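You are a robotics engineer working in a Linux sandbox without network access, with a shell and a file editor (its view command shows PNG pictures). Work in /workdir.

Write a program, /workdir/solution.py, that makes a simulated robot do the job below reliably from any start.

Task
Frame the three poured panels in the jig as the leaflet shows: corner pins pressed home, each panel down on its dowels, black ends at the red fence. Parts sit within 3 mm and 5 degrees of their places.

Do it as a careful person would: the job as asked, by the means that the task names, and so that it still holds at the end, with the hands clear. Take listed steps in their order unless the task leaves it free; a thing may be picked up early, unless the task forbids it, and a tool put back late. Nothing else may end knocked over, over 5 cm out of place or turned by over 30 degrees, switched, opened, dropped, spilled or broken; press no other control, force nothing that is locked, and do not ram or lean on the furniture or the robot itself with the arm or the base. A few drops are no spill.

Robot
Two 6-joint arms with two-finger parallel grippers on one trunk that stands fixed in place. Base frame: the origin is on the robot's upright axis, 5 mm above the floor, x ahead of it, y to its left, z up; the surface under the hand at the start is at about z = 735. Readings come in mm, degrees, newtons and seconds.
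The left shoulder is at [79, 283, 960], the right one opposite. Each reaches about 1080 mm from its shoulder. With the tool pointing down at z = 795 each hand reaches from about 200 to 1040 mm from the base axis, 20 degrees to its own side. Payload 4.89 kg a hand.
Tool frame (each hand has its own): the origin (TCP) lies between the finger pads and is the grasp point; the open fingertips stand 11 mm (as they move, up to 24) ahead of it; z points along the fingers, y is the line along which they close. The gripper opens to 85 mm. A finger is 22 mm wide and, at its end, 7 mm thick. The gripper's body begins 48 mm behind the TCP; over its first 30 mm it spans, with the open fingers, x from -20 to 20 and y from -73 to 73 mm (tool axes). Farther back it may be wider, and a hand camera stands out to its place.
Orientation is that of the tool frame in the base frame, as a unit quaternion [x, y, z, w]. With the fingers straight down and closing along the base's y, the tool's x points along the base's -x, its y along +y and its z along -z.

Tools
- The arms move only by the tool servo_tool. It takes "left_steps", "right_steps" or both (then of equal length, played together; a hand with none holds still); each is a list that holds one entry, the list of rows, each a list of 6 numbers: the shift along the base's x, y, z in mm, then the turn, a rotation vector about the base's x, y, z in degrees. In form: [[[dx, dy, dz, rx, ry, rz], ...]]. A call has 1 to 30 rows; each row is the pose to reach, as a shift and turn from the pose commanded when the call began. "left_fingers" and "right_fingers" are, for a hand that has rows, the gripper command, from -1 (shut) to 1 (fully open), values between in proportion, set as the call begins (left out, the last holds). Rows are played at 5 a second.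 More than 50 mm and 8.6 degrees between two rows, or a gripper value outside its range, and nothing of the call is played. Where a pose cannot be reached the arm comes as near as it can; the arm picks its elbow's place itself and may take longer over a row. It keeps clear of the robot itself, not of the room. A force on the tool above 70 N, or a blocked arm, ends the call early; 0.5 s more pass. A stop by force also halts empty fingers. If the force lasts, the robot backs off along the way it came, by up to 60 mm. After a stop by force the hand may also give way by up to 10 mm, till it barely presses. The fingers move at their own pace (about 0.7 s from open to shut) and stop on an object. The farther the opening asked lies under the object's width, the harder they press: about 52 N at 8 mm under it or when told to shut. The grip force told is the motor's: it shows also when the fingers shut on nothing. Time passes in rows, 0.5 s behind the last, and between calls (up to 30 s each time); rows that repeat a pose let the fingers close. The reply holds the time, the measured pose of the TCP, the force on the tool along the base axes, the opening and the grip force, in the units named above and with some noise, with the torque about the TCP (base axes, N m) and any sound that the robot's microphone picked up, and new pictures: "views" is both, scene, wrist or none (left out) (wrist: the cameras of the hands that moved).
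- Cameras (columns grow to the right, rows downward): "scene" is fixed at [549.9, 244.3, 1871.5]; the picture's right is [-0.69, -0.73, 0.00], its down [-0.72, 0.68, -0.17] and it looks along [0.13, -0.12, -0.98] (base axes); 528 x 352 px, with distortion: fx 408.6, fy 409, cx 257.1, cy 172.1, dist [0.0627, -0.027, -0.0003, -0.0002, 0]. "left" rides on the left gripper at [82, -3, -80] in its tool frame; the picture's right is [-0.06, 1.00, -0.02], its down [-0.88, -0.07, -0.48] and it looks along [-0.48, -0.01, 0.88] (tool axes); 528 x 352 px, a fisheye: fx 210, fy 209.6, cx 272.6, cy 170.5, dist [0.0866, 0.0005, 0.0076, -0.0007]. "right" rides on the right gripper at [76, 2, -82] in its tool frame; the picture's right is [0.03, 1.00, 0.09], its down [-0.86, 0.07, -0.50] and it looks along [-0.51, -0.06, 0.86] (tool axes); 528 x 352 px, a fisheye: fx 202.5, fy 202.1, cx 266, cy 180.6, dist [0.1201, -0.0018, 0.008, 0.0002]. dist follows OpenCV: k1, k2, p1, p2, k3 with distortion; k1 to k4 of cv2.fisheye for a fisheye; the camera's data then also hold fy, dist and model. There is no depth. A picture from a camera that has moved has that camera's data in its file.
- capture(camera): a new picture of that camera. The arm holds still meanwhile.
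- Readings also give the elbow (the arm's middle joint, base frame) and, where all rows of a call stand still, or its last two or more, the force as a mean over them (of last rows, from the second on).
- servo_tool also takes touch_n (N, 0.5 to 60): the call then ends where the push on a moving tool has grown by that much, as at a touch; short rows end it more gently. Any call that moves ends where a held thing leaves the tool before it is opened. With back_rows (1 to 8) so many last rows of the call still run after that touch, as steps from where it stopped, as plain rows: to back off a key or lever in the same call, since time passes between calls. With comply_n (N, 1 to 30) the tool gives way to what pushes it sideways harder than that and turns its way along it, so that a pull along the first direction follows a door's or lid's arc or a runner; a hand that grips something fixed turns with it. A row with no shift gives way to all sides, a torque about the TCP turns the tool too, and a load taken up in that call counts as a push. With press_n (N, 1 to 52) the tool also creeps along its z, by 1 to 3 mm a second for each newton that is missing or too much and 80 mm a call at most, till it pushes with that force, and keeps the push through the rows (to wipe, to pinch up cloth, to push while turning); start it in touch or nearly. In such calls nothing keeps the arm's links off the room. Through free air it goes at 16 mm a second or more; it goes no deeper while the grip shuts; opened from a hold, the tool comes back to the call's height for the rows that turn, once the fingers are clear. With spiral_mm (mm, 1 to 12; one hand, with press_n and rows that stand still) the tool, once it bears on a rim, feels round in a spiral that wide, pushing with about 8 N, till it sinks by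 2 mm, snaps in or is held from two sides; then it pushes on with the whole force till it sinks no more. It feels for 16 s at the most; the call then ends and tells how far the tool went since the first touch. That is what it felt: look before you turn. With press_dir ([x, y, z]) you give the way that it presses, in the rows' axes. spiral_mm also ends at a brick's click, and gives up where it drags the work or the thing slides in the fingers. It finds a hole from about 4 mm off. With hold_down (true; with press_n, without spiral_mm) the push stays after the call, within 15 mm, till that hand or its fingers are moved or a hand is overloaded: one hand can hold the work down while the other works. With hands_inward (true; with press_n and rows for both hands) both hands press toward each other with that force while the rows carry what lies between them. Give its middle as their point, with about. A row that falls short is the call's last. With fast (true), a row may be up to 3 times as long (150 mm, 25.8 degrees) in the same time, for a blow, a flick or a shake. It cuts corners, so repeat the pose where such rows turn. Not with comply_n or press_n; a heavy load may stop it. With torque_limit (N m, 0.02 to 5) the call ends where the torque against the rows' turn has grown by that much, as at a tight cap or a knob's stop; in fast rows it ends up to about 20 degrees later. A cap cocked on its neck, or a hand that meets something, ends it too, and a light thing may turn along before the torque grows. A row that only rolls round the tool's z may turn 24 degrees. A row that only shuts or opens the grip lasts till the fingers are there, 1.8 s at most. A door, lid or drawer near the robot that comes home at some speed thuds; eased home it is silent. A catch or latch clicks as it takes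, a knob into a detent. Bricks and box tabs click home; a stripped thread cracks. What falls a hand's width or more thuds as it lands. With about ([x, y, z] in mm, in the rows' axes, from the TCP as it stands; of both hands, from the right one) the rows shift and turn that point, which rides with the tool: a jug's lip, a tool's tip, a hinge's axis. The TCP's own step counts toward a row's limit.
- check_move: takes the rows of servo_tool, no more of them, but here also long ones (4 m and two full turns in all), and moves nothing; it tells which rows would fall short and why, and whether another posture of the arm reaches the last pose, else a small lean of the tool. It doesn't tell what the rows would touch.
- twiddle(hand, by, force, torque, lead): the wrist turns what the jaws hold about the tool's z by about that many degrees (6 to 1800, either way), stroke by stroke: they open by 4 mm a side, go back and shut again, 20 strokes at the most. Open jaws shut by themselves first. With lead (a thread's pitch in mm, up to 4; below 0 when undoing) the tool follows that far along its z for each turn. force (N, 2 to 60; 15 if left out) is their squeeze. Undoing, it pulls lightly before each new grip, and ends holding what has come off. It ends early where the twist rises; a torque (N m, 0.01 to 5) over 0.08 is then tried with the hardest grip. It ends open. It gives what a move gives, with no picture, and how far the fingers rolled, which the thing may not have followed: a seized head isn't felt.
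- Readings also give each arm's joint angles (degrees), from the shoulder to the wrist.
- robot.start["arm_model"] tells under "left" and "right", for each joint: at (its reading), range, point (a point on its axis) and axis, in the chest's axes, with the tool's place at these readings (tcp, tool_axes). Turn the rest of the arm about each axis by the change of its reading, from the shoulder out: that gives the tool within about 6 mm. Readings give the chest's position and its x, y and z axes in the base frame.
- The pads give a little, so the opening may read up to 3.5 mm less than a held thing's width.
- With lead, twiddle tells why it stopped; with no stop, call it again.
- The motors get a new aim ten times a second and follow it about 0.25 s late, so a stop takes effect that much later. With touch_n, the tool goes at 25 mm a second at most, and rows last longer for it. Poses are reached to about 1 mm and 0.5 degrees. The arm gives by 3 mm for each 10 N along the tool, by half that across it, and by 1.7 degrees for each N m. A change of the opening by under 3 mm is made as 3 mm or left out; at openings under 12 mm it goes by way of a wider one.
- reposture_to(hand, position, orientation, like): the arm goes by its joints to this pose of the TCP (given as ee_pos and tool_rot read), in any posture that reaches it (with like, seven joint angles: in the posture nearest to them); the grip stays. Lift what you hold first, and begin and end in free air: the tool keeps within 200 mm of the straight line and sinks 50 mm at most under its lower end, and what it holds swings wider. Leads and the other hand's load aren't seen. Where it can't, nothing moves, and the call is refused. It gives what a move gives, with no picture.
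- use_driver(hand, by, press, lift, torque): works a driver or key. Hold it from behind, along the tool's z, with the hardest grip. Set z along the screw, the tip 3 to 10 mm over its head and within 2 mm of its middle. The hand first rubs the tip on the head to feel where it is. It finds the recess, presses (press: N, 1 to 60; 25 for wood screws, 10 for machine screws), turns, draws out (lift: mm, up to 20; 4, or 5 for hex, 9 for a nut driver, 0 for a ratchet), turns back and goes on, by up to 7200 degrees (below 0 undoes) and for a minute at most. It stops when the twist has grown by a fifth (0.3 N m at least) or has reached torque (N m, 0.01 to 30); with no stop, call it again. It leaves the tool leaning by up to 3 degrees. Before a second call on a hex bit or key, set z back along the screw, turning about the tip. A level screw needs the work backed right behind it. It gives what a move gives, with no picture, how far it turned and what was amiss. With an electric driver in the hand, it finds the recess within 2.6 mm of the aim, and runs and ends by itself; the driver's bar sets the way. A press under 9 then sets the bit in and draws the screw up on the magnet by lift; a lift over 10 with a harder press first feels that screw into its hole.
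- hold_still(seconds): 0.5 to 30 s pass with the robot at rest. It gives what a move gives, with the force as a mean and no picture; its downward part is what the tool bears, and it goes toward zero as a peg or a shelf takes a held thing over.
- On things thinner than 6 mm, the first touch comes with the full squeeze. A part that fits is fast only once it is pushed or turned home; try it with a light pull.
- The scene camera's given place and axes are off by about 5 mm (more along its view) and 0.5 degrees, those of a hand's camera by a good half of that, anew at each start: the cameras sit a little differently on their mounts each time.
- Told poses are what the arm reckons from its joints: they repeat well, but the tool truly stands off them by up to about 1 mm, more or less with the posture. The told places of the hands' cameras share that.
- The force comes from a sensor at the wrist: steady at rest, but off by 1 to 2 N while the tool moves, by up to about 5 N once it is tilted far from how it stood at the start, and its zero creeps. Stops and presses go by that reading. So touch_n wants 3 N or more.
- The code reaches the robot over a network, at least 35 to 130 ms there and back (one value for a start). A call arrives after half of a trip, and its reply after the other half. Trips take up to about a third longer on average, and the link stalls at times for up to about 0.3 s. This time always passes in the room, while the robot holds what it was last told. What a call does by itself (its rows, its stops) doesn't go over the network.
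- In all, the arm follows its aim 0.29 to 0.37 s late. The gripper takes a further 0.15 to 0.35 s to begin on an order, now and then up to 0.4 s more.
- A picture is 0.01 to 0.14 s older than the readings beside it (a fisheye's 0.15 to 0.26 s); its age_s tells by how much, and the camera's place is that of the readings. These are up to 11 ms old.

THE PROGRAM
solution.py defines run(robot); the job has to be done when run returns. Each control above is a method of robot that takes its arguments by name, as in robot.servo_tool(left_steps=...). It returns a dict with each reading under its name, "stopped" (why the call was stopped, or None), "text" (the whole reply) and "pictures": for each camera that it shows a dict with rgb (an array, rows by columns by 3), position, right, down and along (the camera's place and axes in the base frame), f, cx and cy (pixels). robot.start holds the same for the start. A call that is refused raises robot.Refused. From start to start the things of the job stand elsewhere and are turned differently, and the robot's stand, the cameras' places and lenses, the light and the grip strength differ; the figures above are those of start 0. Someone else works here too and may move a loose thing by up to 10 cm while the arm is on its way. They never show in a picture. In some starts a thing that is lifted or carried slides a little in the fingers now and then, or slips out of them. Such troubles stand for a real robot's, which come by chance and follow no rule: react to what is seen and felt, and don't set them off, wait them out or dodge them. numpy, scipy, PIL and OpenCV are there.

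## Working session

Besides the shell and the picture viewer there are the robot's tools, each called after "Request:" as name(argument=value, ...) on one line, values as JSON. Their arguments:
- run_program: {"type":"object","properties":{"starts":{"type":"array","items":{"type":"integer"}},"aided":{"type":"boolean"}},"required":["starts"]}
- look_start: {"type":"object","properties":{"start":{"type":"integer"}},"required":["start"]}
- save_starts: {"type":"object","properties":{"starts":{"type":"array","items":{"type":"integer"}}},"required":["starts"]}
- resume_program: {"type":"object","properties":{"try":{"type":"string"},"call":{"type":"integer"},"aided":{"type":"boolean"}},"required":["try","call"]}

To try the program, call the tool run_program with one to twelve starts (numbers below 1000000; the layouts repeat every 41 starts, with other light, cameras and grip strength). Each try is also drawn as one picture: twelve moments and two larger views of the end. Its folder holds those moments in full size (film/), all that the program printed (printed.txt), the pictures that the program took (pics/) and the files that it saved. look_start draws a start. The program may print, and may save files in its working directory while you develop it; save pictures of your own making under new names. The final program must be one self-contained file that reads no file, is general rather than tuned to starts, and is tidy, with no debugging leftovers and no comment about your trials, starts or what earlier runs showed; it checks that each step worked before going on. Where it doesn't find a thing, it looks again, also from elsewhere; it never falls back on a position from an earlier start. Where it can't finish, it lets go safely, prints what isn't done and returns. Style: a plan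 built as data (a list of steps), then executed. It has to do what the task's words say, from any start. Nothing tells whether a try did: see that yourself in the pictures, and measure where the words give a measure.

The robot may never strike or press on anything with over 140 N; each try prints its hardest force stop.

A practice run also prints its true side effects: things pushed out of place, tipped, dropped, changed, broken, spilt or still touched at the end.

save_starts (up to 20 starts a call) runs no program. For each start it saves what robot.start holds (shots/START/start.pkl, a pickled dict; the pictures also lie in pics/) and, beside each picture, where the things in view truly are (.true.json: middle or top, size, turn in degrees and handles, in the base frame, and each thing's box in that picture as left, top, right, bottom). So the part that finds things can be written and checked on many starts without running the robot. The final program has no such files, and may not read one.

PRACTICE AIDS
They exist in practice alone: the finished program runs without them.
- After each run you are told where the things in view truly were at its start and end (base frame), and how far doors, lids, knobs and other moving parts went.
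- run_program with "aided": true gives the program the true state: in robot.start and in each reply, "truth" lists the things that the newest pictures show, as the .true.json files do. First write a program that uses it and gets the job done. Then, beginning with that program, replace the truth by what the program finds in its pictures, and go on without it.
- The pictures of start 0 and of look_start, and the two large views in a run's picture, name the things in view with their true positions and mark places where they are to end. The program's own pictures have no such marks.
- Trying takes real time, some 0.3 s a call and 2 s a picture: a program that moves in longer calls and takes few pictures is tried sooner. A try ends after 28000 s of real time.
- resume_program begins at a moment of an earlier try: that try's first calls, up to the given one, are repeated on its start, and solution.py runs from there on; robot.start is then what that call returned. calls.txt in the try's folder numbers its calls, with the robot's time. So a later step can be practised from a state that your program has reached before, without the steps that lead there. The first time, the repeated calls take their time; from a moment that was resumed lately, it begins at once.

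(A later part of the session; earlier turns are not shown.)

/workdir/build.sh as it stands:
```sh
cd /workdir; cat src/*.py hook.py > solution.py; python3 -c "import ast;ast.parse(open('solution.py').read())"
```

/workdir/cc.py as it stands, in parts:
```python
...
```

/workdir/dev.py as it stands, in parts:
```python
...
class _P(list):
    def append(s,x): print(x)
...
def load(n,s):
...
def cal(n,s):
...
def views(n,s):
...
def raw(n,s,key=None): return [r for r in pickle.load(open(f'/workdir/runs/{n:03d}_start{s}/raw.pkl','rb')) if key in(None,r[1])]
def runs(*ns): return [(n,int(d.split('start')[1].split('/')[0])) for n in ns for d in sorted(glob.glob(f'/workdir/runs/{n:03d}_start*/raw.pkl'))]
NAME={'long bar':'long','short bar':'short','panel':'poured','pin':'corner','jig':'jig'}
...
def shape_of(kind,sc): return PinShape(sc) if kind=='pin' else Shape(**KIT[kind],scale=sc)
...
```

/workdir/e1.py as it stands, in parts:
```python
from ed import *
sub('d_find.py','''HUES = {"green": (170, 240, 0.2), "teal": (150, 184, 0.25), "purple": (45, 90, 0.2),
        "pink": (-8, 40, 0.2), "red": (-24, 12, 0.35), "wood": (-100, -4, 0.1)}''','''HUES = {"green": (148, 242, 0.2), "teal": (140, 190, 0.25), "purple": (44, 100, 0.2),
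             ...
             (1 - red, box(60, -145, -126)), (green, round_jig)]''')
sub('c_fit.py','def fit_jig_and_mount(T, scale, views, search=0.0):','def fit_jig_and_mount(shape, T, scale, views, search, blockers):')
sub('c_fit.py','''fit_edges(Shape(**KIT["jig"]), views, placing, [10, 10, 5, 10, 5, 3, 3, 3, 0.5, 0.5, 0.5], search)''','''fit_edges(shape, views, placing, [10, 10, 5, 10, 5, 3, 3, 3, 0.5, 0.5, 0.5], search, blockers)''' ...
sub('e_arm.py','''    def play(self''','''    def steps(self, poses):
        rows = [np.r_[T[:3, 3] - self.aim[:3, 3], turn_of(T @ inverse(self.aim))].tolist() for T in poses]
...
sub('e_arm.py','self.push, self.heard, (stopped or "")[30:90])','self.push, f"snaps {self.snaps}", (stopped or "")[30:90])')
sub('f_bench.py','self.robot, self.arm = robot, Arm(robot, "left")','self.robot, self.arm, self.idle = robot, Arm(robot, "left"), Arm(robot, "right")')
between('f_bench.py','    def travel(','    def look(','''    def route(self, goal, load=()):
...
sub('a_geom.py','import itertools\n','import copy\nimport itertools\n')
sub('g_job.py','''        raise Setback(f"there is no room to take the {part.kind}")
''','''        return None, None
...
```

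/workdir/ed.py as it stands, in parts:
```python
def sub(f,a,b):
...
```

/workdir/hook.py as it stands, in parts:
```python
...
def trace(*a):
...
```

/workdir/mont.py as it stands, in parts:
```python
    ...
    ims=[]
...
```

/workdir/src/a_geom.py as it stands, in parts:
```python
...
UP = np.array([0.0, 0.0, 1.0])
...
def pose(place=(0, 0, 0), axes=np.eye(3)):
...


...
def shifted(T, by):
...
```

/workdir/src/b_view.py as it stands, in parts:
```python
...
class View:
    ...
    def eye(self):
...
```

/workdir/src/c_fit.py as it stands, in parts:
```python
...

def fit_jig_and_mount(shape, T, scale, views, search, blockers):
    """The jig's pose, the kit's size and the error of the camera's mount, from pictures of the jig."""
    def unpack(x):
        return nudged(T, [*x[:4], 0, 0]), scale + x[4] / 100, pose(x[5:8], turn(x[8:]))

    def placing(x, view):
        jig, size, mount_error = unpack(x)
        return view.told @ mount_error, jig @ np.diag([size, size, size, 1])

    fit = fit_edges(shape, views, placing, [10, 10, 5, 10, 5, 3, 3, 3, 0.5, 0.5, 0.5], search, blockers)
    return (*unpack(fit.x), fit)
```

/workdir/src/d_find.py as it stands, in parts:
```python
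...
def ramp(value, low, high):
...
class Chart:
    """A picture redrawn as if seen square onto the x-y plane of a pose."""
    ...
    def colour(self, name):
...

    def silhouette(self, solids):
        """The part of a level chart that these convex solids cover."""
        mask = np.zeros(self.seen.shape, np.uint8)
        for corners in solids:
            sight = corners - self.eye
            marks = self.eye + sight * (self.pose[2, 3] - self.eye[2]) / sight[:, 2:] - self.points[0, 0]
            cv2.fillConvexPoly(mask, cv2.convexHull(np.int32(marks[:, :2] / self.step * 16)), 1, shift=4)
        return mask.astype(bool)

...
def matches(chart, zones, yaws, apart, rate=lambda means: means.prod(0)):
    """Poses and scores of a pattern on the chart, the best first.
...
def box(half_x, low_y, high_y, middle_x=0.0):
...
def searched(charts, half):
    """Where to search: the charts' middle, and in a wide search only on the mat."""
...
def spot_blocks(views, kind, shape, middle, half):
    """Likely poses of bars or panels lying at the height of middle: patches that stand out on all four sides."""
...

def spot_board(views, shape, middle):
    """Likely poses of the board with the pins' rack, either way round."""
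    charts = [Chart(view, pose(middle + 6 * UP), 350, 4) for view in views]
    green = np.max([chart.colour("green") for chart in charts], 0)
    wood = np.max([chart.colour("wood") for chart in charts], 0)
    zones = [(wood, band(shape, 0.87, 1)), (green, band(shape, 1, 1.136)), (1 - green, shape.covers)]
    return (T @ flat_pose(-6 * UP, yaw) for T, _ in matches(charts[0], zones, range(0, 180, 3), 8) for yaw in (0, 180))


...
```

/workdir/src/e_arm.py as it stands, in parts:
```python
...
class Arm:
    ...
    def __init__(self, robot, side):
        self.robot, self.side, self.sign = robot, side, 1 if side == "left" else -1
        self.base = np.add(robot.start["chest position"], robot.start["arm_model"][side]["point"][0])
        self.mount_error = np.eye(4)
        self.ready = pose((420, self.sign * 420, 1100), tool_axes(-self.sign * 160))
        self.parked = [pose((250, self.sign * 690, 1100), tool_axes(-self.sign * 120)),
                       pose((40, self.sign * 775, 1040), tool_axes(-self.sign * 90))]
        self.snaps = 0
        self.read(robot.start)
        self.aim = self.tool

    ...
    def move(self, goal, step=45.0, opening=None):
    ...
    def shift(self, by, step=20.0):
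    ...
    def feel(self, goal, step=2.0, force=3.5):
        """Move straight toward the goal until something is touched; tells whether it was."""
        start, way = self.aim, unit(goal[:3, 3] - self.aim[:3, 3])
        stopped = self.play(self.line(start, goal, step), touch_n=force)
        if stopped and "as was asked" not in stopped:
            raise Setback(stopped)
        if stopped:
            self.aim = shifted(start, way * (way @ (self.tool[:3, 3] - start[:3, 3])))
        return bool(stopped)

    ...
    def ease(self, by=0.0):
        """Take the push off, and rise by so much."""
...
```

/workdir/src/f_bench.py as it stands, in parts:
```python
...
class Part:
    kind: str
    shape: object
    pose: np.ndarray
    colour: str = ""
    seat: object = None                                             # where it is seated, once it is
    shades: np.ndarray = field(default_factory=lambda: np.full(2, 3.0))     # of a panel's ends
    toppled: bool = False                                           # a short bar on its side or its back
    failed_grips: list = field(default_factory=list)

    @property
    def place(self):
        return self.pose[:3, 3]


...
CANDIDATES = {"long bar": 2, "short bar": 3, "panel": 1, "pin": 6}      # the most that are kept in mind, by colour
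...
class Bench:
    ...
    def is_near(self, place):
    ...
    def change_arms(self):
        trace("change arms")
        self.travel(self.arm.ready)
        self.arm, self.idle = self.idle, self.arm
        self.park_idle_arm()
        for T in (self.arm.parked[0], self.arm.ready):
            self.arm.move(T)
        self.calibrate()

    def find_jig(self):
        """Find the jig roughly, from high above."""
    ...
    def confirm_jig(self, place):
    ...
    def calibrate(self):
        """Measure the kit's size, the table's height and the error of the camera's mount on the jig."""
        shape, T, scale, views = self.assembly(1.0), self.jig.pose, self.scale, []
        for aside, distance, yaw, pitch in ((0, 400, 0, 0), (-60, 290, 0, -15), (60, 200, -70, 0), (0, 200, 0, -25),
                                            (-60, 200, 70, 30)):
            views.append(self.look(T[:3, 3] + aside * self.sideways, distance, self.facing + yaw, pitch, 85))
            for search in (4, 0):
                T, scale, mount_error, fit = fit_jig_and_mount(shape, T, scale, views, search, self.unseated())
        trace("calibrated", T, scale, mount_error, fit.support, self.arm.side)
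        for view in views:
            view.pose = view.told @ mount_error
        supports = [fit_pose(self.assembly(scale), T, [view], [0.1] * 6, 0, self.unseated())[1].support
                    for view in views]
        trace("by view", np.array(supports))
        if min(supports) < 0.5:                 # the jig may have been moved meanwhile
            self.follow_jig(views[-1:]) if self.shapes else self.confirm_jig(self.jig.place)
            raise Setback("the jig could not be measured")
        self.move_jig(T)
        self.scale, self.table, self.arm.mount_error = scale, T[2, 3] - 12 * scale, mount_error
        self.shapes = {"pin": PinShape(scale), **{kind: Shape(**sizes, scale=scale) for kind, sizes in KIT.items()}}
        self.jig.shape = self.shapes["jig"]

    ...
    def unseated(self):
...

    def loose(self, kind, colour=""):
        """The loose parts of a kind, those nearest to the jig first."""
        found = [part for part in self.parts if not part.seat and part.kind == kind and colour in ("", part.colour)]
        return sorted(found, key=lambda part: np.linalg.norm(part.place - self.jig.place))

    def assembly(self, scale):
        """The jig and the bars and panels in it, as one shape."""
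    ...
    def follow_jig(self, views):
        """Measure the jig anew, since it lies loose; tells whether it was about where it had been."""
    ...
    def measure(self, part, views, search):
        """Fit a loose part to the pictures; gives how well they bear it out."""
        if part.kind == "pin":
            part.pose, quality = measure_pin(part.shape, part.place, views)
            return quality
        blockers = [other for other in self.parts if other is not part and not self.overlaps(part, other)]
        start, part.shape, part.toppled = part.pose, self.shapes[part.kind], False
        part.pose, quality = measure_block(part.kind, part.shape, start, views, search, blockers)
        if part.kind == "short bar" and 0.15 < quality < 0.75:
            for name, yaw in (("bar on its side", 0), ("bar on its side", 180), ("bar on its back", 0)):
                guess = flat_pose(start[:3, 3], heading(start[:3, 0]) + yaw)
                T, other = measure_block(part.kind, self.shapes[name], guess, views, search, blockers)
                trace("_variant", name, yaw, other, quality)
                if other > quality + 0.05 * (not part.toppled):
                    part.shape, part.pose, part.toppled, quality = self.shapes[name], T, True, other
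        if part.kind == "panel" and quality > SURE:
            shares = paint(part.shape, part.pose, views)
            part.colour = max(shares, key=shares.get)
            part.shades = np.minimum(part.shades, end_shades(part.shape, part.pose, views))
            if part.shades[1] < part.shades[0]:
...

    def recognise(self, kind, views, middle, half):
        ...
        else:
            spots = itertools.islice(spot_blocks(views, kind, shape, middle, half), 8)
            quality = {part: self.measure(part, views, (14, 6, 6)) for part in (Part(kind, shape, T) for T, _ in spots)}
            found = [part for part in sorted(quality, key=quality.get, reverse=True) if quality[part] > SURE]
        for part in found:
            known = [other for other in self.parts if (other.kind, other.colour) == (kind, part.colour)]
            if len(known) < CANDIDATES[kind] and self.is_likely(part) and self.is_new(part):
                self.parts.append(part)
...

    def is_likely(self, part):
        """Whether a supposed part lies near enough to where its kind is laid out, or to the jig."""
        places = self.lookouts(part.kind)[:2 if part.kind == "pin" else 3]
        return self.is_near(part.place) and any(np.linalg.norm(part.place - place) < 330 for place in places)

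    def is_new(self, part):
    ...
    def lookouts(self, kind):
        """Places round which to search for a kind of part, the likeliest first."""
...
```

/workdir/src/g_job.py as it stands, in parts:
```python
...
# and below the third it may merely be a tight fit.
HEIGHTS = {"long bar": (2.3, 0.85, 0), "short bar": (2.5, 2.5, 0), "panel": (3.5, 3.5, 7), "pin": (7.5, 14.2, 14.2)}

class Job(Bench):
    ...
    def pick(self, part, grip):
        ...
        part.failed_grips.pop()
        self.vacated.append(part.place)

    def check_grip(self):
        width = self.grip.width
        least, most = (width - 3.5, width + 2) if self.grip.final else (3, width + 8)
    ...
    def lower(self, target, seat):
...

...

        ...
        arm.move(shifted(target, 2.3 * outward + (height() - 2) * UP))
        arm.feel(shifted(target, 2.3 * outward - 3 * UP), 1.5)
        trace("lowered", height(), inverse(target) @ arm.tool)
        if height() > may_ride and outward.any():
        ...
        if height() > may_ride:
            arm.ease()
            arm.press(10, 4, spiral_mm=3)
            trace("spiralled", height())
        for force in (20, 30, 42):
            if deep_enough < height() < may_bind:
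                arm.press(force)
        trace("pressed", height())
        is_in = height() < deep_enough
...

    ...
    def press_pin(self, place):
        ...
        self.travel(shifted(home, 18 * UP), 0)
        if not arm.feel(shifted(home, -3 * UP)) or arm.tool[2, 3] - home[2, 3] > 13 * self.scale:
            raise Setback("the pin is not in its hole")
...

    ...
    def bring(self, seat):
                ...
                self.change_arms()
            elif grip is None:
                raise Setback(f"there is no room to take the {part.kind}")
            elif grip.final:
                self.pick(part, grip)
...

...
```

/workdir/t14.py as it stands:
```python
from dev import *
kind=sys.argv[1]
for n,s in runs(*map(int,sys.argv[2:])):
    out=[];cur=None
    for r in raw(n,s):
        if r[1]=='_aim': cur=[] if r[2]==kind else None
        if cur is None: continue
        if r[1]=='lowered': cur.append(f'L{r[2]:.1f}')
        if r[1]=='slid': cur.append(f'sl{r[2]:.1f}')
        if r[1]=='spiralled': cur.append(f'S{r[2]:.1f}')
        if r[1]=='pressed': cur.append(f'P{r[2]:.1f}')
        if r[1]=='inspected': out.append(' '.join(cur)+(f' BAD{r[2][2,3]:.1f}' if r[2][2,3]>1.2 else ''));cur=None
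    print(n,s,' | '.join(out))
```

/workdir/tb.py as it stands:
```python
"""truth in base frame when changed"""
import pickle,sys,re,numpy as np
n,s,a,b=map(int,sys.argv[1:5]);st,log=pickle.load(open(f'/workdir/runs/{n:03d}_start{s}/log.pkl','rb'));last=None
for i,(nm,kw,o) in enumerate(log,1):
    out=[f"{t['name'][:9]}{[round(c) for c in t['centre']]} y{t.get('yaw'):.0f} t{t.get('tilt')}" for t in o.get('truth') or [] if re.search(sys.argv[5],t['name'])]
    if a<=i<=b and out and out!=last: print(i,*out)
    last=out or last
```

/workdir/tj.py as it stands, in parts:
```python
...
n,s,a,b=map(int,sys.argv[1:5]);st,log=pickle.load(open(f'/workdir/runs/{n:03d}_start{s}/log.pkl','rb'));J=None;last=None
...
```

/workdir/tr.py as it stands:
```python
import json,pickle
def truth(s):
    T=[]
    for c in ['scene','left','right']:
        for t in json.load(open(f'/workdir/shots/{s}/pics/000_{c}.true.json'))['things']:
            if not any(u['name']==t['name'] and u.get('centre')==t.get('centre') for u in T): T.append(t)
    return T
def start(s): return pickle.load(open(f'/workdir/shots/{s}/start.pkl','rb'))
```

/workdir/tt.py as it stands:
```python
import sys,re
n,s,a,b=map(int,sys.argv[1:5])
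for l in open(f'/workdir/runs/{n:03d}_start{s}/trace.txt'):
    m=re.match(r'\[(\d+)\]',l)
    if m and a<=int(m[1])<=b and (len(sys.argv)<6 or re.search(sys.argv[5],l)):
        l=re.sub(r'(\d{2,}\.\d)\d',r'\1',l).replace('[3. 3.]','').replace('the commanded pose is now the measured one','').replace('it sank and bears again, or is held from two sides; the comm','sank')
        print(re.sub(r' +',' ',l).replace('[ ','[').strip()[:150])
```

View /workdir/o.png

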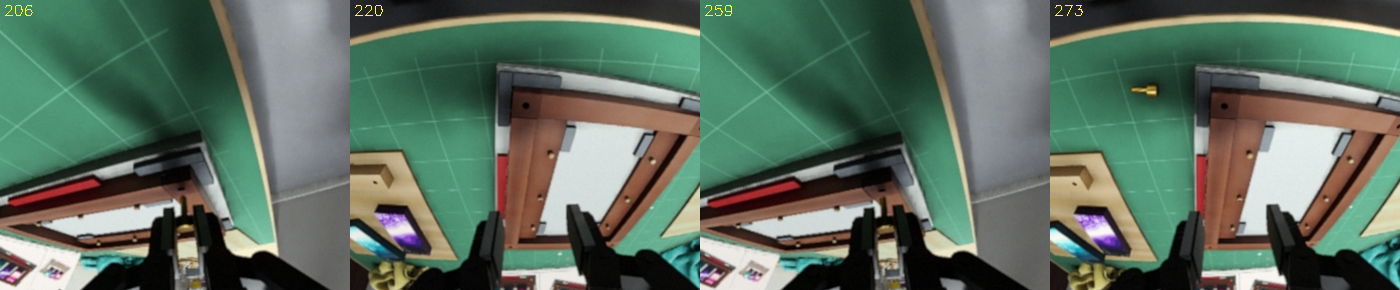

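```bash
cd /workdir && cat tj.py; cat > t32.py <<'E'
from dev import *
for n,s in runs(*map(int,sys.argv[1:])):
    st,log=pickle.load(open(f'runs/{n:03d}_start{s}/log.pkl','rb'));out=[];cur=None
    for r in raw(n,s):
        if r[1]=='_aim':
            if cur: out.append(' '.join(cur))
            cur=[''] if r[2]=='pin' else None
            if cur: home=(r[4]@r[5])[:3,3]
        if cur is None: continue
        if r[1] in('lowered','press','pin proud','pin pressed'):
            o=log[r[0]-1][2];T=o.get('truth') or []
            p=[t for t in T if 'corner' in t['name'] and np.linalg.norm((t['centre']-home)[:2])<8];b=[t for t in T if 'long frame' in t['name']]
            z=f"{p[0]['centre'][2]-b[0]['centre'][2]-4.7:.1f}" if p and b else '?'
            cur.append({'lowered':'L','pin proud':'/','pin pressed':'>'}.get(r[1]) or f"{'S' if r[3] else ''}{r[5]:.0f}N:");cur[-1]+=z
    if cur: out.append(' '.join(cur))
    print(s,' |'.join(out[:5]))
E
python t32.py 18 19 22
```

```text
"""truth of things matching a name, in the jig's frame, over a range of calls (printed when changed)"""
import pickle,sys,re,numpy as np
n,s,a,b=map(int,sys.argv[1:5]);st,log=pickle.load(open(f'/workdir/runs/{n:03d}_start{s}/log.pkl','rb'));J=None;last=None
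for i,(nm,kw,o) in enumerate(log,1):
    T=o.get('truth') or []
    J=next((t for t in T if 'jig' in t['name']),J)
    if a<=i<=b and J:
        out=[]
        for t in T:
            if re.search(sys.argv[5],t['name']):
                d=np.subtract(t['centre'],J['centre']);z=complex(*d[:2])*np.exp(-1j*np.radians(J['yaw']))
                if abs(z)<(int(sys.argv[6]) if len(sys.argv)>6 else 190): out.append(f"{t['name'][:5]}({z.real:.0f},{z.imag:.0f},{t['centre'][2]-J['foot_top_z'][0]:.0f} y{(t['yaw']-J['yaw']+180)%360-180:.0f} t{t['tilt']})")
        if out!=last: print(i,*out)
        last=out
208 
250  L9.3 10N:5.3 /5.3 16N:-0.7 >-0.7 | L14.3 0N:7.3 20N:5.3 /5.3 10N:0.3 >0.3 | L14.3 0N:9.3 20N:5.3 /5.3 12N:0.3 >0.3 | L14.3 4N:5.3 /5.3 16N:-0.7 >-0.7
294  L12.3 8N:11.3 18N:5.3 /6.3 15N:4.3 28N:0.3 >0.3 | L12.3 9N:11.3 18N:5.3 /5.3 16N:4.3 27N:0.3 >0.3 | L17.3 9N:17.3 S3N:9.3 /6.3 15N:4.3 28N:0.3 >0.3 | L16.3 4N:6.3 /6.3 15N:5.3 28N:0.3 >0.3
338  L14.3 10N:14.3 14N:9.3 26N:5.3 /6.3 14N:5.3 28N:4.3 33N:-0.7 >-0.7 | L11.3 10N:10.3 20N:6.3 /5.3 15N:5.3 29N:4.3 39N:-0.7 >-0.7 | L15.3 9N:15.3 S7N:15.3 20N:14.3 20N:14.3 /14.3 17N:14.3 30N:14.3 40N:14.3 50N:14.3 51N:14.3 >14.3 | L15.3 9N:14.3 20N:14.3 21N:14.3 /8.3 16N:? 28N:? 40N:? 50N:? 52N:? >? | L15.3 9N:14.3 S4N:10.3 16N:5.3 /5.3 14N:5.3 30N:4.3 27N:-0.7 >-0.7
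380  L11.3 5N:7.3 /7.3 15N:5.3 28N:0.3 >0.3 | L13.3 9N:11.3 17N:6.3 /6.3 15N:6.3 23N:1.3 >1.3 | L11.3 5N:7.3 /6.3 16N:5.3 27N:0.3 >0.3 | L15.3 9N:15.3 S3N:7.3 /6.3 15N:5.3 27N:0.3 >0.3
422  L6.3 8N:4.3 /4.3 14N:-0.7 >-0.7 | L9.3 9N:6.3 /5.3 14N:-0.7 >-0.7 | L14.3 3N:6.3 /5.3 15N:-0.7 >-0.7 | L8.3 7N:3.3 /4.3 16N:-0.7 >-0.7
465  L15.3 9N:14.3 S1N:5.3 /5.3 13N:2.3 28N:-0.7 >-0.7 | L14.3 5N:6.3 /6.3 12N:2.3 28N:-0.7 >-0.7 | L9.3 9N:5.3 /5.3 12N:1.3 29N:-0.7 >-0.7 | L14.3 6N:5.3 /5.3 12N:0.3 >0.3
507  L12.3 9N:12.3 10N:7.3 /7.3 14N:6.3 28N:5.3 39N:0.3 >0.3 | L12.3 9N:11.3 18N:6.3 /6.3 17N:6.3 28N:4.3 40N:0.3 >0.3 | L15.3 7N:12.3 18N:10.3 29N:5.3 /5.3 14N:5.3 28N:5.3 37N:0.3 >0.3 | L15.3 8N:12.3 16N:6.3 /6.3 15N:6.3 26N:5.3 36N:0.3 >0.3
549  L5.3 10N:5.3 /5.3 14N:-0.7 >-0.7 | L12.3 4N:5.3 /4.3 15N:-0.7 >-0.7 | L14.3 0N:6.3 /3.3 17N:-0.7 >-0.7 | L14.3 1N:9.3 21N:4.3 /3.3 14N:-0.7 >-0.7
591 
633  L6.3 8N:6.3 /4.3 16N:-0.7 >-0.7 | L6.3 10N:6.3 /3.3 16N:-0.7 >-0.7 | L5.3 8N:3.3 /3.3 14N:-0.7 >-0.7 | L6.3 10N:6.3 /3.3 15N:-0.7 >-0.7
679  L12.3 4N:8.3 19N:6.3 /6.3 15N:4.3 29N:0.3 >0.3 | L15.3 8N:8.3 /6.3 14N:5.3 27N:0.3 >0.3 | L16.3 3N:8.3 /6.3 16N:0.3 >0.3 | L11.3 6N:6.3 /6.3 10N:0.3 >0.3
155  L16.3 7N:10.3 21N:6.3 /6.3 14N:6.3 25N:0.3 >0.3 | L13.3 8N:11.3 18N:6.3 /6.3 16N:6.3 24N:1.3 >1.3 | L12.3 8N:12.3 19N:6.3 /6.3 14N:6.3 22N:1.3 >1.3 | L12.3 8N:9.3 20N:6.3 /6.3 16N:6.3 24N:0.3 >0.3
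197  L15.3 6N:8.3 /7.3 15N:6.3 27N:0.3 >0.3 | L16.3 1N:8.3 /7.3 13N:3.3 29N:0.3 >0.3 | L15.3 2N:11.3 15N:2.3 /2.3 14N:0.3 >0.3 | L11.3 7N:7.3 /6.3 15N:5.3 27N:0.3 >0.3
208  L13.3 9N:12.3 11N:6.3 /6.3 16N:6.3 28N:5.3 40N:4.3 6N:0.3 >0.3 | L13.3 8N:12.3 14N:6.3 /6.3 15N:6.3 27N:5.3 40N:4.3 3N:0.3 >0.3 | L13.3 9N:12.3 18N:5.3 /6.3 15N:5.3 27N:4.3 2N:0.3 >0.3 | L16.3 7N:12.3 13N:6.3 /6.3 15N:6.3 28N:5.3 40N:4.3 53N:0.3 >0.3
239 
591  L15.3 9N:15.3 S1N:6.3 /6.3 15N:5.3 27N:0.3 >0.3 | L12.3 9N:10.3 19N:5.3 /5.3 16N:5.3 27N:4.3 40N:0.3 >0.3 | L11.3 5N:7.3 /7.3 14N:5.3 24N:0.3 >0.3 | L11.3 9N:10.3 20N:6.3 /6.3 14N:5.3 24N:0.3 >0.3
720  L16.3 10N:6.3 /5.3 15N:0.3 >0.3 | L16.3 6N:6.3 /4.3 14N:0.3 >0.3 | L16.3 5N:6.3 /5.3 16N:0.3 >0.3
762  L9.3 4N:7.3 /6.3 16N:4.3 23N:-0.7 >-0.7 | L13.3 6N:8.3 20N:6.3 /5.3 16N:4.3 26N:-0.7 >-0.7 | L13.3 10N:13.3 S0N:6.3 /6.3 15N:4.3 26N:-0.7 >-0.7 | L10.3 5N:6.3 /6.3 14N:4.3 28N:-0.7 >-0.7
804  L14.3 4N:5.3 /5.3 16N:-0.7 >-0.7 | L5.3 7N:3.3 /1.3 16N:-0.7 >-0.7 | L5.3 9N:4.3 /4.3 15N:-0.7 >-0.7 | L14.3 3N:6.3 /4.3 16N:-0.7 >-0.7
846  L16.3 7N:12.3 15N:6.3 /6.3 14N:6.3 22N:2.3 41N:0.3 >0.3 | L15.3 10N:12.3 17N:6.3 /6.3 15N:6.3 24N:2.3 40N:0.3 >0.3 | L12.3 9N:11.3 18N:6.3 /6.3 16N:6.3 25N:4.3 39N:4.3 51N:0.3 >0.3 | L12.3 8N:11.3 18N:6.3 /6.3 14N:6.3 22N:2.3 40N:0.3 >0.3
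889  L13.3 4N:8.3 /7.3 15N:4.3 27N:0.3 >0.3 | L11.3 7N:6.3 /6.3 12N:0.3 >0.3 | L11.3 6N:6.3 /6.3 11N:1.3 >1.3 | L12.3 4N:7.3 /6.3 15N:4.3 28N:0.3 >0.3
932  L13.3 3N:7.3 /7.3 15N:5.3 28N:0.3 >0.3 | L12.3 8N:11.3 20N:6.3 /6.3 15N:5.3 27N:0.3 >0.3 | L15.3 9N:11.3 18N:5.3 /5.3 16N:5.3 17N:0.3 >0.3 | L11.3 6N:7.3 /6.3 14N:4.3 29N:0.3 >0.3
974  L11.3 5N:7.3 /6.3 9N:2.3 27N:0.3 >0.3 | L16.3 2N:7.3 /6.3 13N:0.3 >0.3 | L13.3 8N:11.3 19N:5.3 /5.3 16N:4.3 29N:0.3 >0.3 | L11.3 7N:5.3 /5.3 16N:0.3 >0.3
1003  L11.3 7N:5.3 /5.3 >0.3 | L10.3 8N:5.3 /5.3 >0.3 | L12.3 5N:7.3 /7.3 >0.3 | L15.3 4N:6.3 /6.3 >0.3
1004  L14.3 5N:6.3 17N:1.3 /1.3 >-0.7 | L13.3 8N:9.3 20N:6.3 31N:6.3 42N:6.3
1006  L14.3 9N:10.3 15N:9.3 | L12.3 10N:10.3 14N:9.3 | L11.3 9N:10.3 16N:9.3 /12.3 >-0.7 | L12.3 9N:10.3 15N:9.3 | L12.3 10N:10.3 13N:9.3 /12.3 /-0.7 >-0.7
1007  L13.3 10N:12.3 19N:6.3 /6.3 >0.3 | L12.3 8N:11.3 18N:6.3 /6.3 >0.3 | L17.3 10N:17.3 S3N:11.3 19N:7.3 /7.3 >0.3 | L13.3 9N:11.3 16N:6.3 /6.3 >0.3
1011  L12.3 8N:10.3 20N:6.3 /6.3 >0.3 | L13.3 9N:12.3 12N:6.3 /6.3 >5.3 /6.3 >0.3 | L13.3 10N:11.3 19N:5.3 /6.3 >0.3 | L15.3 7N:11.3 19N:5.3 /6.3 >0.3
1019  L14.3 12N:5.3 /4.3 >-0.7 | L14.3 6N:2.3 /2.3 >-0.7 | L13.3 7N:3.3 /2.3 >-0.7 | L5.3 8N:2.3 /0.3 >-0.7
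1021 
1022  L12.3 3N:6.3 /6.3 >0.3 | L11.3 9N:6.3 /6.3 >0.3 | L14.3 3N:7.3 /6.3 >0.3 | L11.3 6N:5.3 /5.3 >0.3
1023 
1024  L16.3 7N:11.3 20N:5.3 /5.3 >0.3 | L13.3 9N:12.3 19N:5.3 /5.3 >0.3 | L13.3 10N:11.3 19N:5.3 /6.3 /0.3 >0.3 | L13.3 9N:12.3 18N:5.3 /5.3 >0.3
```

```bash
cd /workdir && cat > t33.py <<'E'
from dev import *
for n,s in runs(*map(int,sys.argv[1:])):
    st,log=pickle.load(open(f'runs/{n:03d}_start{s}/log.pkl','rb'))
    J=next(t for t in st['truth'] if 'jig' in t['name']);sc=max(J['size'])/298;top=J['foot_top_z'][0]+12.3*sc
    c=' '.join(f"{r[6][0]}{r[2][2,3]-top:+.1f}/{100*(r[3]-sc):+.1f}%" for r in raw(n,s,'calibrated'))
    ex=[];pr=[];ins=[]
    for r in raw(n,s):
        if r[1]=='examined' and r[2]!='pin' and r[5]>0.6:
            T=[t for t in log[r[0]-1][2]['truth'] if NAME[r[2]] in t['name'] and np.linalg.norm(t['centre']-r[4][:3,3])<20]
            if T: ex.append(r[4][2,3]-(T[0]['centre'][2]-9*sc))
        if r[1]=='pressed': last=r[2]
        if r[1]=='inspected' and last is not None: pr.append(last);last=None;ins.append(r[2][2,3])
    f=lambda a:' '.join(f'{x:.1f}' for x in a[:7])
    print(s,c,'| ex',f(ex),'| pr',f(pr),'| pin',f([r[2] for r in raw(n,s,'pin pressed')][:2]))
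E
python t33.py 19 22; python tb.py 022 1006 212 1400 corner | cut -c1-170 | awk '{n=gsub(/corner/,"c"); if(n>=4) print}' | head -3
```

```text
155 l-0.9/-0.2% | ex -0.5 -0.5 -0.1 -0.0 -0.7 -0.5 -0.7 | pr -0.6 -0.5 0.5 0.6 0.1 0.0 -0.2 | pin -0.3 0.2
197 l-1.1/-0.3% | ex -0.5 -0.4 -0.1 -0.2 -0.3 0.2 -0.2 | pr 0.1 -0.4 0.3 2.2 -0.2 -0.6 -1.6 | pin -0.1 -0.2
208 l-0.3/-0.5% | ex 0.5 0.2 1.4 0.8 0.2 0.7 0.6 | pr -0.1 -1.1 1.2 2.0 -0.6 -0.6 -1.1 | pin 0.1 0.3
239 l-1.0/-0.3% | ex -1.2 -1.2 -0.9 -0.5 | pr -0.5 -0.0 0.3 | pin 
591 l-0.1/-0.2% | ex 0.7 0.1 0.9 1.2 -0.2 0.1 -0.0 | pr -2.9 -1.7 -0.2 0.5 0.1 -0.3 -0.2 | pin -1.2 -0.9
720 l-0.3/-0.5% r-1.7/-0.4% l-0.4/-0.2% | ex 0.2 -0.3 0.8 0.3 | pr -2.0 -1.0 0.4 -0.0 | pin -0.0 -0.2
762 l+0.1/+0.2% | ex 1.2 1.4 1.8 1.5 0.2 0.2 -0.1 | pr -0.7 0.4 0.7 0.3 -0.0 0.3 0.1 | pin -0.3 -0.1
804 l+0.0/-0.2% | ex -0.6 -0.3 -0.4 -0.1 -0.2 -0.2 -0.3 | pr -2.2 -0.6 0.4 0.8 -0.0 0.6 0.1 | pin -0.3 -0.4
846 l-0.5/-0.1% | ex 0.1 0.2 0.5 -0.1 -0.1 0.4 0.7 | pr -0.7 -0.1 0.2 -0.4 0.4 0.2 -0.0 | pin -0.6 -0.5
889 l-0.3/-0.1% | ex -0.4 -0.6 -0.2 -0.6 0.1 0.6 0.6 | pr -0.5 0.8 2.2 2.6 -0.1 0.2 -0.8 | pin -0.5 -0.1
932 l-0.4/-0.2% | ex 0.4 0.6 0.6 0.6 0.6 -0.4 -0.0 | pr -0.6 0.7 0.1 1.0 -0.7 -0.3 -0.4 | pin -0.2 0.1
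974 l-0.1/-0.2% | ex 0.2 -0.4 -0.3 0.1 0.3 0.3 0.2 | pr 0.8 -0.1 -0.3 0.1 -0.3 -0.4 -0.8 | pin -0.2 -0.3
1003 l-0.6/-0.4% | ex 0.3 -0.1 0.6 0.7 -0.2 -0.0 -0.6 | pr -0.6 -0.9 0.5 0.8 0.2 -0.7 -1.3 | pin -0.3 -0.0
1004 l-0.5/-0.2% r-0.4/-0.0% l-2.5/-0.3% | ex -0.5 -0.4 -0.2 -0.2 -0.5 -0.1 -0.3 | pr -0.3 0.0 1.3 1.8 2.2 | pin 2.3
1006 l+0.2/-0.1% | ex 0.6 0.4 0.6 0.8 | pr -2.0 -2.1 0.5 0.5 | pin -0.7 -0.3
1007 l-0.6/-0.3% r+0.2/-0.3% l+0.0/-0.4% | ex -0.4 0.1 0.3 0.3 -0.8 -0.1 -0.3 | pr 0.1 0.8 0.6 0.5 -1.2 -2.8 -1.7 | pin -0.4 -0.3
1011 l-0.0/-0.2% | ex 0.9 0.7 0.6 1.4 1.2 0.5 0.4 | pr -0.0 0.4 0.8 -0.3 -0.1 0.3 -0.4 | pin -0.4 4.6
1019 l-0.3/-0.1% | ex -0.5 -0.0 0.2 -0.4 0.5 0.4 0.9 | pr -0.2 0.1 0.9 0.5 -2.5 -0.2 0.9 | pin -0.2 -0.2
1021 l-0.3/+0.1% | ex 0.3 0.4 | pr 1.0 -0.4 | pin 
1022 l+0.2/-0.2% | ex 0.5 0.8 1.2 0.6 1.2 1.0 1.0 | pr 0.1 -0.6 1.8 -0.1 -0.5 -1.4 0.1 | pin 0.1 -0.1
1023 l-0.3/-0.1% | ex 0.0 0.3 0.0 0.4 | pr -0.5 -0.1 1.9 | pin 
1024 l-0.1/-0.5% | ex 0.2 -0.1 -0.3 0.5 1.0 1.3 0.7 | pr -0.7 -0.9 -0.6 0.2 -0.2 -0.7 -1.5 | pin -0.3 -0.2
212 c pi[414, -5, 753] y30 t90 c pi[407, -226, 759] y-163 t90 c pi[414, -245, 759] y45 t90 c pi[340, -296, 759] y-65 t90
213 c pi[212, -89, 52] y-134 t92 c pi[407, -226, 759] y-163 t90 c pi[414, -245, 759] y45 t90 c pi[340, -296, 759] y-65 t90
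214 c pi[212, -89, 52] y-131 t90 c pi[407, -226, 759] y-163 t90 c pi[414, -245, 759] y45 t90 c pi[340, -296, 759] y-65 t90
```

```bash
cd /workdir && cat mkres.py ed.py; python t14.py 'short bar' 18 19 22 | grep -E 'P([3-9]|2\.[5-9])|BAD' | cut -c1-220; python cc.py 022 1006 188 193 | cut -c1-120
```

```text
"""mkres.py RUN START CALL NSEATED NSTEPS [extra code]: solution.py that resumes with the state rebuilt"""
from dev import *
import os
n,s,call,k,m=map(int,sys.argv[1:6]);R=[r for r in raw(n,s) if r[0]<=call];last=lambda key:[r for r in R if r[1]==key][-1]
c=last('calibrated');J=([c[2]]+[r[4] for r in R if r[1] in('_aim','_inspect')])[-1]
vac=[r[4][:3,3].tolist() for r in R if r[1]=='examined' and r[5]>.6]
os.system('sh build.sh')
open('solution.py','a').write(f'''
def _run(robot):
    job=Job(robot);sc=job.scale={c[3]};job.arm.mount_error=np.array({c[4].tolist()});J=np.array({J.tolist()})
    job.shapes={{"pin": PinShape(sc), **{{kind: Shape(**sizes, scale=sc) for kind, sizes in KIT.items()}}}}
    job.jig=Part("jig",job.shapes["jig"],J);job.table=J[2,3]-12*sc;job.colours={last('leaflet')[2]};job.vacated=list(np.array({vac}))
    job.leaflet=Part("leaflet", Shape([((-245, 0, -200), (245, 345, 15))]),card_on(np.array({last('foot')[2].tolist()})))
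    for st in PLAN[5:5+{k}]:
        seat=st.arguments[0];job.parts.append(Part(seat.kind,job.shapes[seat.kind],J@seat.poses(sc)[0],job.colours[seat.slot] if seat.slot is not None else "",seat))
    {sys.argv[6] if len(sys.argv)>6 else ''}
    for st in [PLAN[4],*PLAN[5+{k}:5+{k+m}],PLAN[-1]]:
        if not attempt(job,Step(st.name,st.action,st.arguments,3)): break
''')
def sub(f,a,b):
    f='/workdir/src/'+f;s=open(f).read()
    assert s.count(a)==1,(f,s.count(a),a[:60]);open(f,'w').write(s.replace(a,b))
def between(f,a,b,new):
    f='/workdir/src/'+f;s=open(f).read()
    assert s.count(a)==1,(f,s.count(a),a[:60]);i=s.index(a);j=s.index(b,i+1) if b else len(s)
    open(f,'w').write(s[:i]+new+s[j:])
19 889 L11.6 sl8.8 S2.2 P2.2 | L12.2 sl12.0 S2.6 P2.6
22 1004 L9.7 sl9.7 S1.3 P1.3 | L7.9 sl2.0 P1.8 BAD2.6 | L8.6 sl2.9 S2.2 P2.2 BAD2.6
188 check 15 [173.3  73.8  25.1  -0.1   0.  -84.7] {} None None F None M None None   
189 servo 17 [173.3  73.8  25.1  -0.1   0.  -84.7] {} 315.7 [655.0, 5.9, 797.6] F [0.1, 0.8, 0.7] M [-0.11, 0.02, 0.02] 
190 servo 11 [  0.   0. -22.   0.   0.   0.] {'touch_n': 3.5} 318.2 [655.3, 5.8, 784.0] F [0.8, 0.4, 0.9] M [-0.08, 0.09
191 servo 1 [0. 0. 0. 0. 0. 0.] {'left_fingers': -0.52} 319.5 [655.3, 5.8, 784.0] F [0.5, 0.4, 0.4] M [-0.06, 0.07, 0.02
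192 servo 2 [ 0.  0. 24.  0.  0.  0.] {} 320.6 [655.4, 5.8, 808.1] F [0.2, 0.3, -0.1] M [-0.03, 0.03, 0.01] 20.7   
193 check 15 [ 28.3 -18.6  47.5 -21.9  -1.  103.9] {} None None F None M None None   
```

```bash
cd /workdir && cp -r src src_v22 && cat > e30.py <<'E'
from ed import *
# --- calibration: once for each arm; size and height stay as measured on the empty jig
sub('c_fit.py','''def fit_jig_and_mount(shape, T, scale, views, search, blockers):
    """The jig's pose, the kit's size and the error of the camera's mount, from pictures of the jig."""''',
'''def fit_jig_and_mount(shape, T, scale, views, search, blockers, doubt):
    """The jig's pose, the kit's size and the error of the camera's mount, from pictures of the jig.

    doubt is how far the size (percent) and, twice that, the height (mm) are expected to be off."""''')
sub('c_fit.py','[10, 10, 5, 10, 5, 3, 3, 3, 0.5, 0.5, 0.5]','[10, 10, 5, 2 * doubt, doubt, 3, 3, 3, 0.5, 0.5, 0.5]')
sub('f_bench.py','''                T, scale, mount_error, fit = fit_jig_and_mount(shape, T, scale, views, search, self.unseated())
''','''                T, scale, mount_error, fit = fit_jig_and_mount(shape, T, scale, views, search, self.unseated(), doubt)
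''')
sub('f_bench.py','''        shape, T, scale, views = self.assembly(1.0), self.jig.pose, self.scale, []
''','''        shape, T, scale, views = self.assembly(1.0), self.jig.pose, self.scale, []
        doubt = 0.01 if self.shapes else 5
''')
sub('f_bench.py','''            self.follow_jig(views[-1:]) if self.shapes else self.confirm_jig(self.jig.place)
''','''            if self.shapes:
                self.follow_jig(views[-1:])
            else:
                self.confirm_jig(self.jig.place)
''')
sub('f_bench.py','''        self.scale, self.table, self.arm.mount_error = scale, T[2, 3] - 12 * scale, mount_error
''','''        self.scale, self.table = scale, T[2, 3] - 12 * scale
        self.arm.mount_error, self.arm.is_calibrated = mount_error, True
''')
sub('f_bench.py','''            self.arm.move(T)
        self.calibrate()
''','''            self.arm.move(T)
        if not self.arm.is_calibrated:
            self.calibrate()
''')
sub('e_arm.py','''        self.mount_error = np.eye(4)
''','''        self.mount_error, self.is_calibrated = np.eye(4), False
''')
# --- a stop at the force limit is a touch, too
sub('e_arm.py','''        if stopped and "as was asked" not in stopped:''','''        if stopped and "force on the tool" not in stopped:''')
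# --- seating
sub('g_job.py','''"short bar": (2.5, 2.5, 0), "panel": (3.5, 3.5, 7), "pin": (7.5, 14.2, 14.2)}''','''"short bar": (3.6, 2.8, 0), "panel": (3.5, 3.5, 7), "pin": (8.5, 14.2, 14.2)}''')
sub('g_job.py','''        arm.feel(shifted(target, 2.3 * outward - 3 * UP), 1.5)
        trace("lowered"''','''        unloaded = arm.push
        arm.feel(shifted(target, 2.3 * outward - 3 * UP), 1.5)
        trace("lowered"''')
sub('g_job.py','''        arm.ease()
        return is_in
''','''        arm.ease()
        for _ in range(4):          # a pin that is let go under load may spring out of a tight hole
            if seat.kind == "pin" and arm.push > unloaded + 0.8:
                arm.shift(1.2 * UP)
                trace("eased", arm.push, unloaded)
        return is_in
''')
sub('g_job.py''',''' or arm.tool[2, 3] - home[2, 3] > 13 * self.scale:''',''' or arm.tool[2, 3] - home[2, 3] > 15.5 * self.scale:''')
# --- toppled bars need better evidence
sub('f_bench.py','''                if other > quality + 0.05 * (not part.toppled):''','''                if other > max(quality + 0.05 * (not part.toppled), 0.62):''')
# --- spotting bars by their holes
sub('d_find.py','''    def silhouette(self, solids):''','''    def dots(self):
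        """Small dark dots, such as drilled holes."""
        shade, size = np.log(self.rgb[..., 0] + 15), int(6 / self.step)
        ring = cv2.circle(np.zeros((2 * size + 1,) * 2, np.uint8), (size, size), size, 1)
        return self.seen * ramp(cv2.erode(shade, ring) - shade, 0.03, 0.3)

    def silhouette(self, solids):''')
sub('d_find.py','''def spot_board(views''','''def spot_bars(views, shape, middle, half):
    """Likely poses of bars lying at the height of middle, going by the holes in their ends, which glare leaves dark."""
    rise = shape.holes[0, 2]
    charts = [Chart(view, pose(middle + rise * UP), half + shape.high[0], 2) for view in views]
    dots = np.mean([ndimage.maximum_filter(chart.dots(), 4) for chart in charts], 0)
    green = np.max([chart.colour("green") for chart in charts], 0)
    zones = [(1 - green, shape.covers), *((dots, box(2.5, y - 2.5, y + 2.5, x)) for x, y, _ in shape.holes)]
    allowed = searched(charts, half)
    found = matches(charts[0], zones, range(0, 360 if shape.holes[0, 1] else 180, 2), 15,
                    lambda means: allowed * means.prod(0) * ramp(means[0], 0.7, 0.9))
    return (shifted(T, -rise * UP) for T, _ in found)


def spot_board(views''')
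E
python e30.py && cat > t34.py <<'E'
from dev import *
tot=np.zeros(4)
for n,s in runs(*map(int,sys.argv[1:])):
    V=views(n,s);J,sc,_=cal(n,s);table=J[2,3]-12*sc;out=[]
    k=[r[0] for r in raw(n,s,'STEP') if 'fence' in r[2]][0];ks=[j for j in V if j<=k][-2:];vs=[V[j] for j in ks]
    for kind in('long bar','short bar'):
        sh=shape_of(kind,sc);T=[t for t in vs[1].truth if NAME[kind] in t['name']]
        mid=np.r_[next(t for t in vs[1].truth if 'bar board' in t['name'])['centre'][:2],table+6]
        t0=time.time();A=[T[:3,3] for T,_ in itertools.islice(spot_blocks(vs,kind,sh,mid,234),8)];t1=time.time();B=[T[:3,3] for T in itertools.islice(spot_bars(vs,sh,mid,234),8)];t2=time.time()
        for t in T:
            r=[next((i for i,p in enumerate(L) if np.linalg.norm((p-t['centre'])[:2])<lim),9) for L,lim in((A,20),(B,8))];out.append('%d/%d'%tuple(r));tot+=[1,r[0]<8,r[1]<4,r[0]<6 or r[1]<4]
    print(s,*out,round(t1-t0,1),round(t2-t1,1),end=' | ')
print(tot)
E
python t34.py 19 22
```

```text
155 1/1 0/4 0/0 1/1 0.9 1.2 | 197 1/2 0/1 0/0 1/1 1.0 1.2 | 208 1/2 0/0 0/2 2/0 1.0 1.2 | 239 1/3 0/4 0/5 4/0 1.0 1.2 | 591 1/1 0/9 0/3 1/1 0.9 1.2 | 720 1/2 0/5 0/1 1/0 1.0 1.2 | 762 1/0 0/7 0/3 1/2 0.8 1.2 | 804 1/5 0/7 0/2 1/0 1.0 1.2 | 846 1/3 0/5 0/1 1/0 0.9 1.2 | 889 1/5 0/9 0/0 1/1 1.0 1.2 | 932 1/3 0/1 0/1 1/0 0.9 1.1 | 974 1/2 0/5 0/1 1/0 1.0 1.2 | 1003 1/2 0/4 0/0 1/3 0.9 1.2 | 1004 2/0 0/5 5/2 9/1 1.0 1.3 | 1006 1/2 0/0 0/2 1/0 0.9 1.3 | 1007 1/5 0/2 0/1 2/0 1.0 1.2 | 1011 1/4 0/0 0/1 1/0 0.9 1.1 | 1019 4/0 0/3 0/2 4/1 0.9 1.2 | 1021 1/9 0/2 3/1 9/0 1.0 1.3 | 1022 0/0 1/4 0/3 1/2 1.0 1.3 | 1023 9/9 0/6 1/0 9/1 1.0 1.1 | 1024 1/2 0/0 4/1 9/0 0.9 1.1 | [88. 83. 68. 87.]
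```

```bash
cd /workdir && cat > e31.py <<'E'
from ed import *
sub('f_bench.py','''            spots = itertools.islice(spot_blocks(views, kind, shape, middle, half), 8)
            quality = {part: self.measure(part, views, (14, 6, 6)) for part in (Part(kind, shape, T) for T, _ in spots)}
''','''            spots = [T for T, _ in itertools.islice(spot_blocks(views, kind, shape, middle, half), 8)]
            if len(shape.holes):
                spots[6:] = itertools.islice(spot_bars(views, shape, middle, half), 4)
            quality = {part: self.measure(part, views, (14, 6, 6)) for part in (Part(kind, shape, T) for T in spots)}
''')
sub('f_bench.py','''    failed_grips: list''','''    hemmed_in: bool = False                                         # no grip was found where it lies
    failed_grips: list''')
sub('f_bench.py','''        """The loose parts of a kind, those nearest to the jig first."""
        found = [part for part in self.parts if not part.seat and part.kind == kind and colour in ("", part.colour)]
''','''        """The loose parts of a kind that may be taken, those nearest to the jig first."""
        found = [part for part in self.unseated() if (part.kind, part.colour) == (kind, colour) and not part.hemmed_in]
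''')
sub('f_bench.py','''    def loose(self, kind, colour=""):''','''    def loose(self, kind, colour):''')
sub('f_bench.py','''            known = [other for other in self.parts if (other.kind, other.colour) == (kind, part.colour)]
            if len(known) < CANDIDATES''','''            known = sum((other.kind, other.colour) == (kind, part.colour) for other in self.parts if not other.hemmed_in)
            if known < CANDIDATES''')
sub('f_bench.py','''        """Whether a supposed part lies near enough to where its kind is laid out, or to the jig."""
        places = self.lookouts(part.kind)[:2 if part.kind == "pin" else 3]
        return self.is_near(part.place) and any(np.linalg.norm(part.place - place) < 330 for place in places)
''','''        """Whether a supposed part lies on the table, near enough to where its kind is laid out or to the jig."""
        places = self.lookouts(part.kind)[:2 if part.kind == "pin" else 3]
        return (part.place[2] > self.table - 7 and self.is_near(part.place)
                and any(np.linalg.norm(part.place - place) < 330 for place in places))
''')
sub('g_job.py','''            elif grip is None:
''','''            elif grip is None:
                part.hemmed_in = True
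''')
sub('g_job.py','''        self.vacated.append(part.place)
''','''        self.vacated.append(part.place)
        for other in self.parts:
            other.hemmed_in = False
''')
E
python e31.py && python mkres.py 22 1006 192 4 4 'job.lost_at=J[:3,3]'
```

```text
(no output)
```

Request:
resume_program(try="022_start1006", call=192, aided=true)

```text
start 1006: the program ran to its end; ended at 783 s after 303 calls; force stops 0; side effects: the hand isn't clear of frame pin3; picture: runs/023_start1006/film.png
truly, at the start (base frame, mm): framing jig middle [668.0, 7.0, 755.0], turned -50.0 degrees; long frame bar middle [883.0, 241.0, 762.0], turned 146.0 degrees; short frame bar middle [961.0, 323.0, 762.0], turned 134.0 degrees; long frame bar middle [828.0, 167.0, 762.0], turned -50.0 degrees; short frame bar middle [948.0, 267.0, 762.0], turned 140.0 degrees; pink poured panel middle [401.0, -388.0, 760.0], turned 149.0 degrees; purple poured panel middle [541.0, -242.0, 761.0], turned 42.0 degrees; teal poured panel middle [510.0, -334.0, 761.0], turned 59.0 degrees; corner pin middle [485.0, -74.0, 753.0], turned -55.0 degrees; corner pin middle [407.0, -226.0, 759.0], turned -163.0 degrees; corner pin middle [414.0, -245.0, 759.0], turned 45.0 degrees; corner pin middle [340.0, -296.0, 759.0], turned -65.0 degrees; panel board middle [482.0, -277.0, 759.0], turned -135.0 degrees; yellow towel middle [646.0, -487.0, 771.0], its own corners [[600.0, -392.0, 769.0], [576.0, -508.0, 748.0], [730.0, -542.0, 748.0], [646.0, -397.0, 748.0]], 19% lying open; framing leaflet middle [933.0, -246.0, 872.0], turned -135.0 degrees
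truly, at the end (base frame, mm): framing jig middle [662.0, 10.0, 755.0], turned -50.0 degrees; long frame bar middle [717.0, 57.0, 767.0], turned 130.0 degrees; short frame bar middle [738.0, -79.0, 767.0], turned 40.0 degrees; long frame bar middle [608.0, -36.0, 767.0], turned -50.0 degrees; short frame bar middle [587.0, 99.0, 767.0], turned 40.0 degrees; pink poured panel middle [401.0, -387.0, 760.0], turned 149.0 degrees; purple poured panel middle [541.0, -242.0, 761.0], turned 42.0 degrees; teal poured panel middle [510.0, -334.0, 761.0], turned 59.0 degrees; corner pin middle [522.0, 44.0, 771.0], turned -142.0 degrees; corner pin middle [673.0, -135.0, 771.0], turned 125.0 degrees; corner pin middle [803.0, -23.0, 787.0], turned -43.0 degrees; framing leaflet middle [933.0, -246.0, 872.0], turned -135.0 degrees; frame bar board middle [896.0, 235.0, 750.0], turned -130.0 degrees; teal t-shirt middle [1117.0, 74.0, 779.0], its own corners (two of the hem, then the upper outer ends) [[1056.0, 124.0, 748.0], [1114.0, 82.0, 748.0], [1086.0, -32.0, 748.0], [1129.0, 168.0, 748.0]], the middle of its top edge [1163.0, 1.0, 752.0], 20% lying open; panel board middle [481.0, -277.0, 759.0], turned -135.0 degrees; hour marker middle [1093.0, 303.0, 763.0], turned 47.0 degrees
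Setback (seat the far right pin): the pin is not in its hole
Setback (seat the far right pin): the pin is not in its hole
Setback (seat the far right pin): the pin is not in its hole
```

```bash
cd /workdir && python t32.py 23; python tt.py 023 1006 0 400 'examined pin|eased|pressed|proud|SETBACK|STEP' | cut -c1-110 | tail -42; python tj.py 023 1006 260 310 'corner' | sed 's/corne(-[^)]*)//g; s/corne(11.,-[^)]*)//' | cut -c1-100
```

```text
1006  L11.3 10N:10.3 16N:6.3 /6.3 >-0.7 | L11.3 10N:11.3 15N:9.3 /11.3 >-0.7 | L11.3 9N:11.3 18N:9.3 31N:9.3 /11.3 >-0.7 | L13.3 10N:11.3 15N:9.3 | L15.3 9N:14.3
[36] examined pin [656.8 6.01 764.0 -135. 0. 0. ] 0.525
[48] pressed 4.104
[54] pin proud 6.429
[55] pin pressed -0.271
[56] STEP seat the far left pin
[68] examined pin [415.7 -224.7 758.0 -175. 8. 0. ] 0.669
[84] examined pin [657.9 -0.46 761.8 160. -8. 0. ] 0.595
[113] examined pin [657.5 -0.58 760.1 160. -4. 0. ] 0.584
[125] pressed 5.147
[127] eased 3.9 0.0
[128] eased 1.9 0.0
[129] eased -0.1 0.0
[134] pin proud 12.2
[135] pin pressed -0.58
[136] STEP seat the near right pin
[165] examined pin [415.3 -251.0 758.7 50. 2. 0. ] 0.743
[181] examined pin [656.6 6.81 763.3 -135. 0. 0. ] 0.561
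[194] pressed 5.314
[196] eased 3.8 1.7
[197] eased 2.9 1.7
[198] eased 1.7 1.7
[203] pin proud 12.29
[204] pin pressed -0.291
[205] STEP seat the far right pin
[211] examined pin [336.4 -289.0 761.0 -60. 10. -0. ] 0.701
[227] examined pin [655.6 6.19 762.9 -155. -2. 0. ] 0.537
[239] pressed 5.911
[241] eased 3.8 1.1
[242] eased 2.8 1.1
[243] eased 2.3 1.1
[244] eased 0.7 1.1
[249] SETBACK the pin is not in its hole
[250] STEP seat the far right pin
[256] examined pin [807.4 -21.1 759.2 0. 90. 0. ] 0.083
[271] examined pin [834.9 -61.1 754.2 0. 90. 0. ] 0.803
[281] pressed 2.821
[283] eased 1.5 0.5
[284] eased 0.8 0.5
[289] SETBACK the pin is not in its hole
[290] STEP seat the far right pin
[299] examined pin [804.7 -22.1 778.7 0. 90. 0. ] 0.81
[302] SETBACK the pin is not in its hole
260    corne(166,85,11 y12 t180)
277    corne(116,87,57 y8 t180)
279    corne(116,87,55 y8 t180)
280    corne(116,87,40 y8 t180)
281    corne(117,86,39 y8 t180)
282    corne(116,87,40 y8 t180)
285    corne(116,87,40 y7 t180)
```

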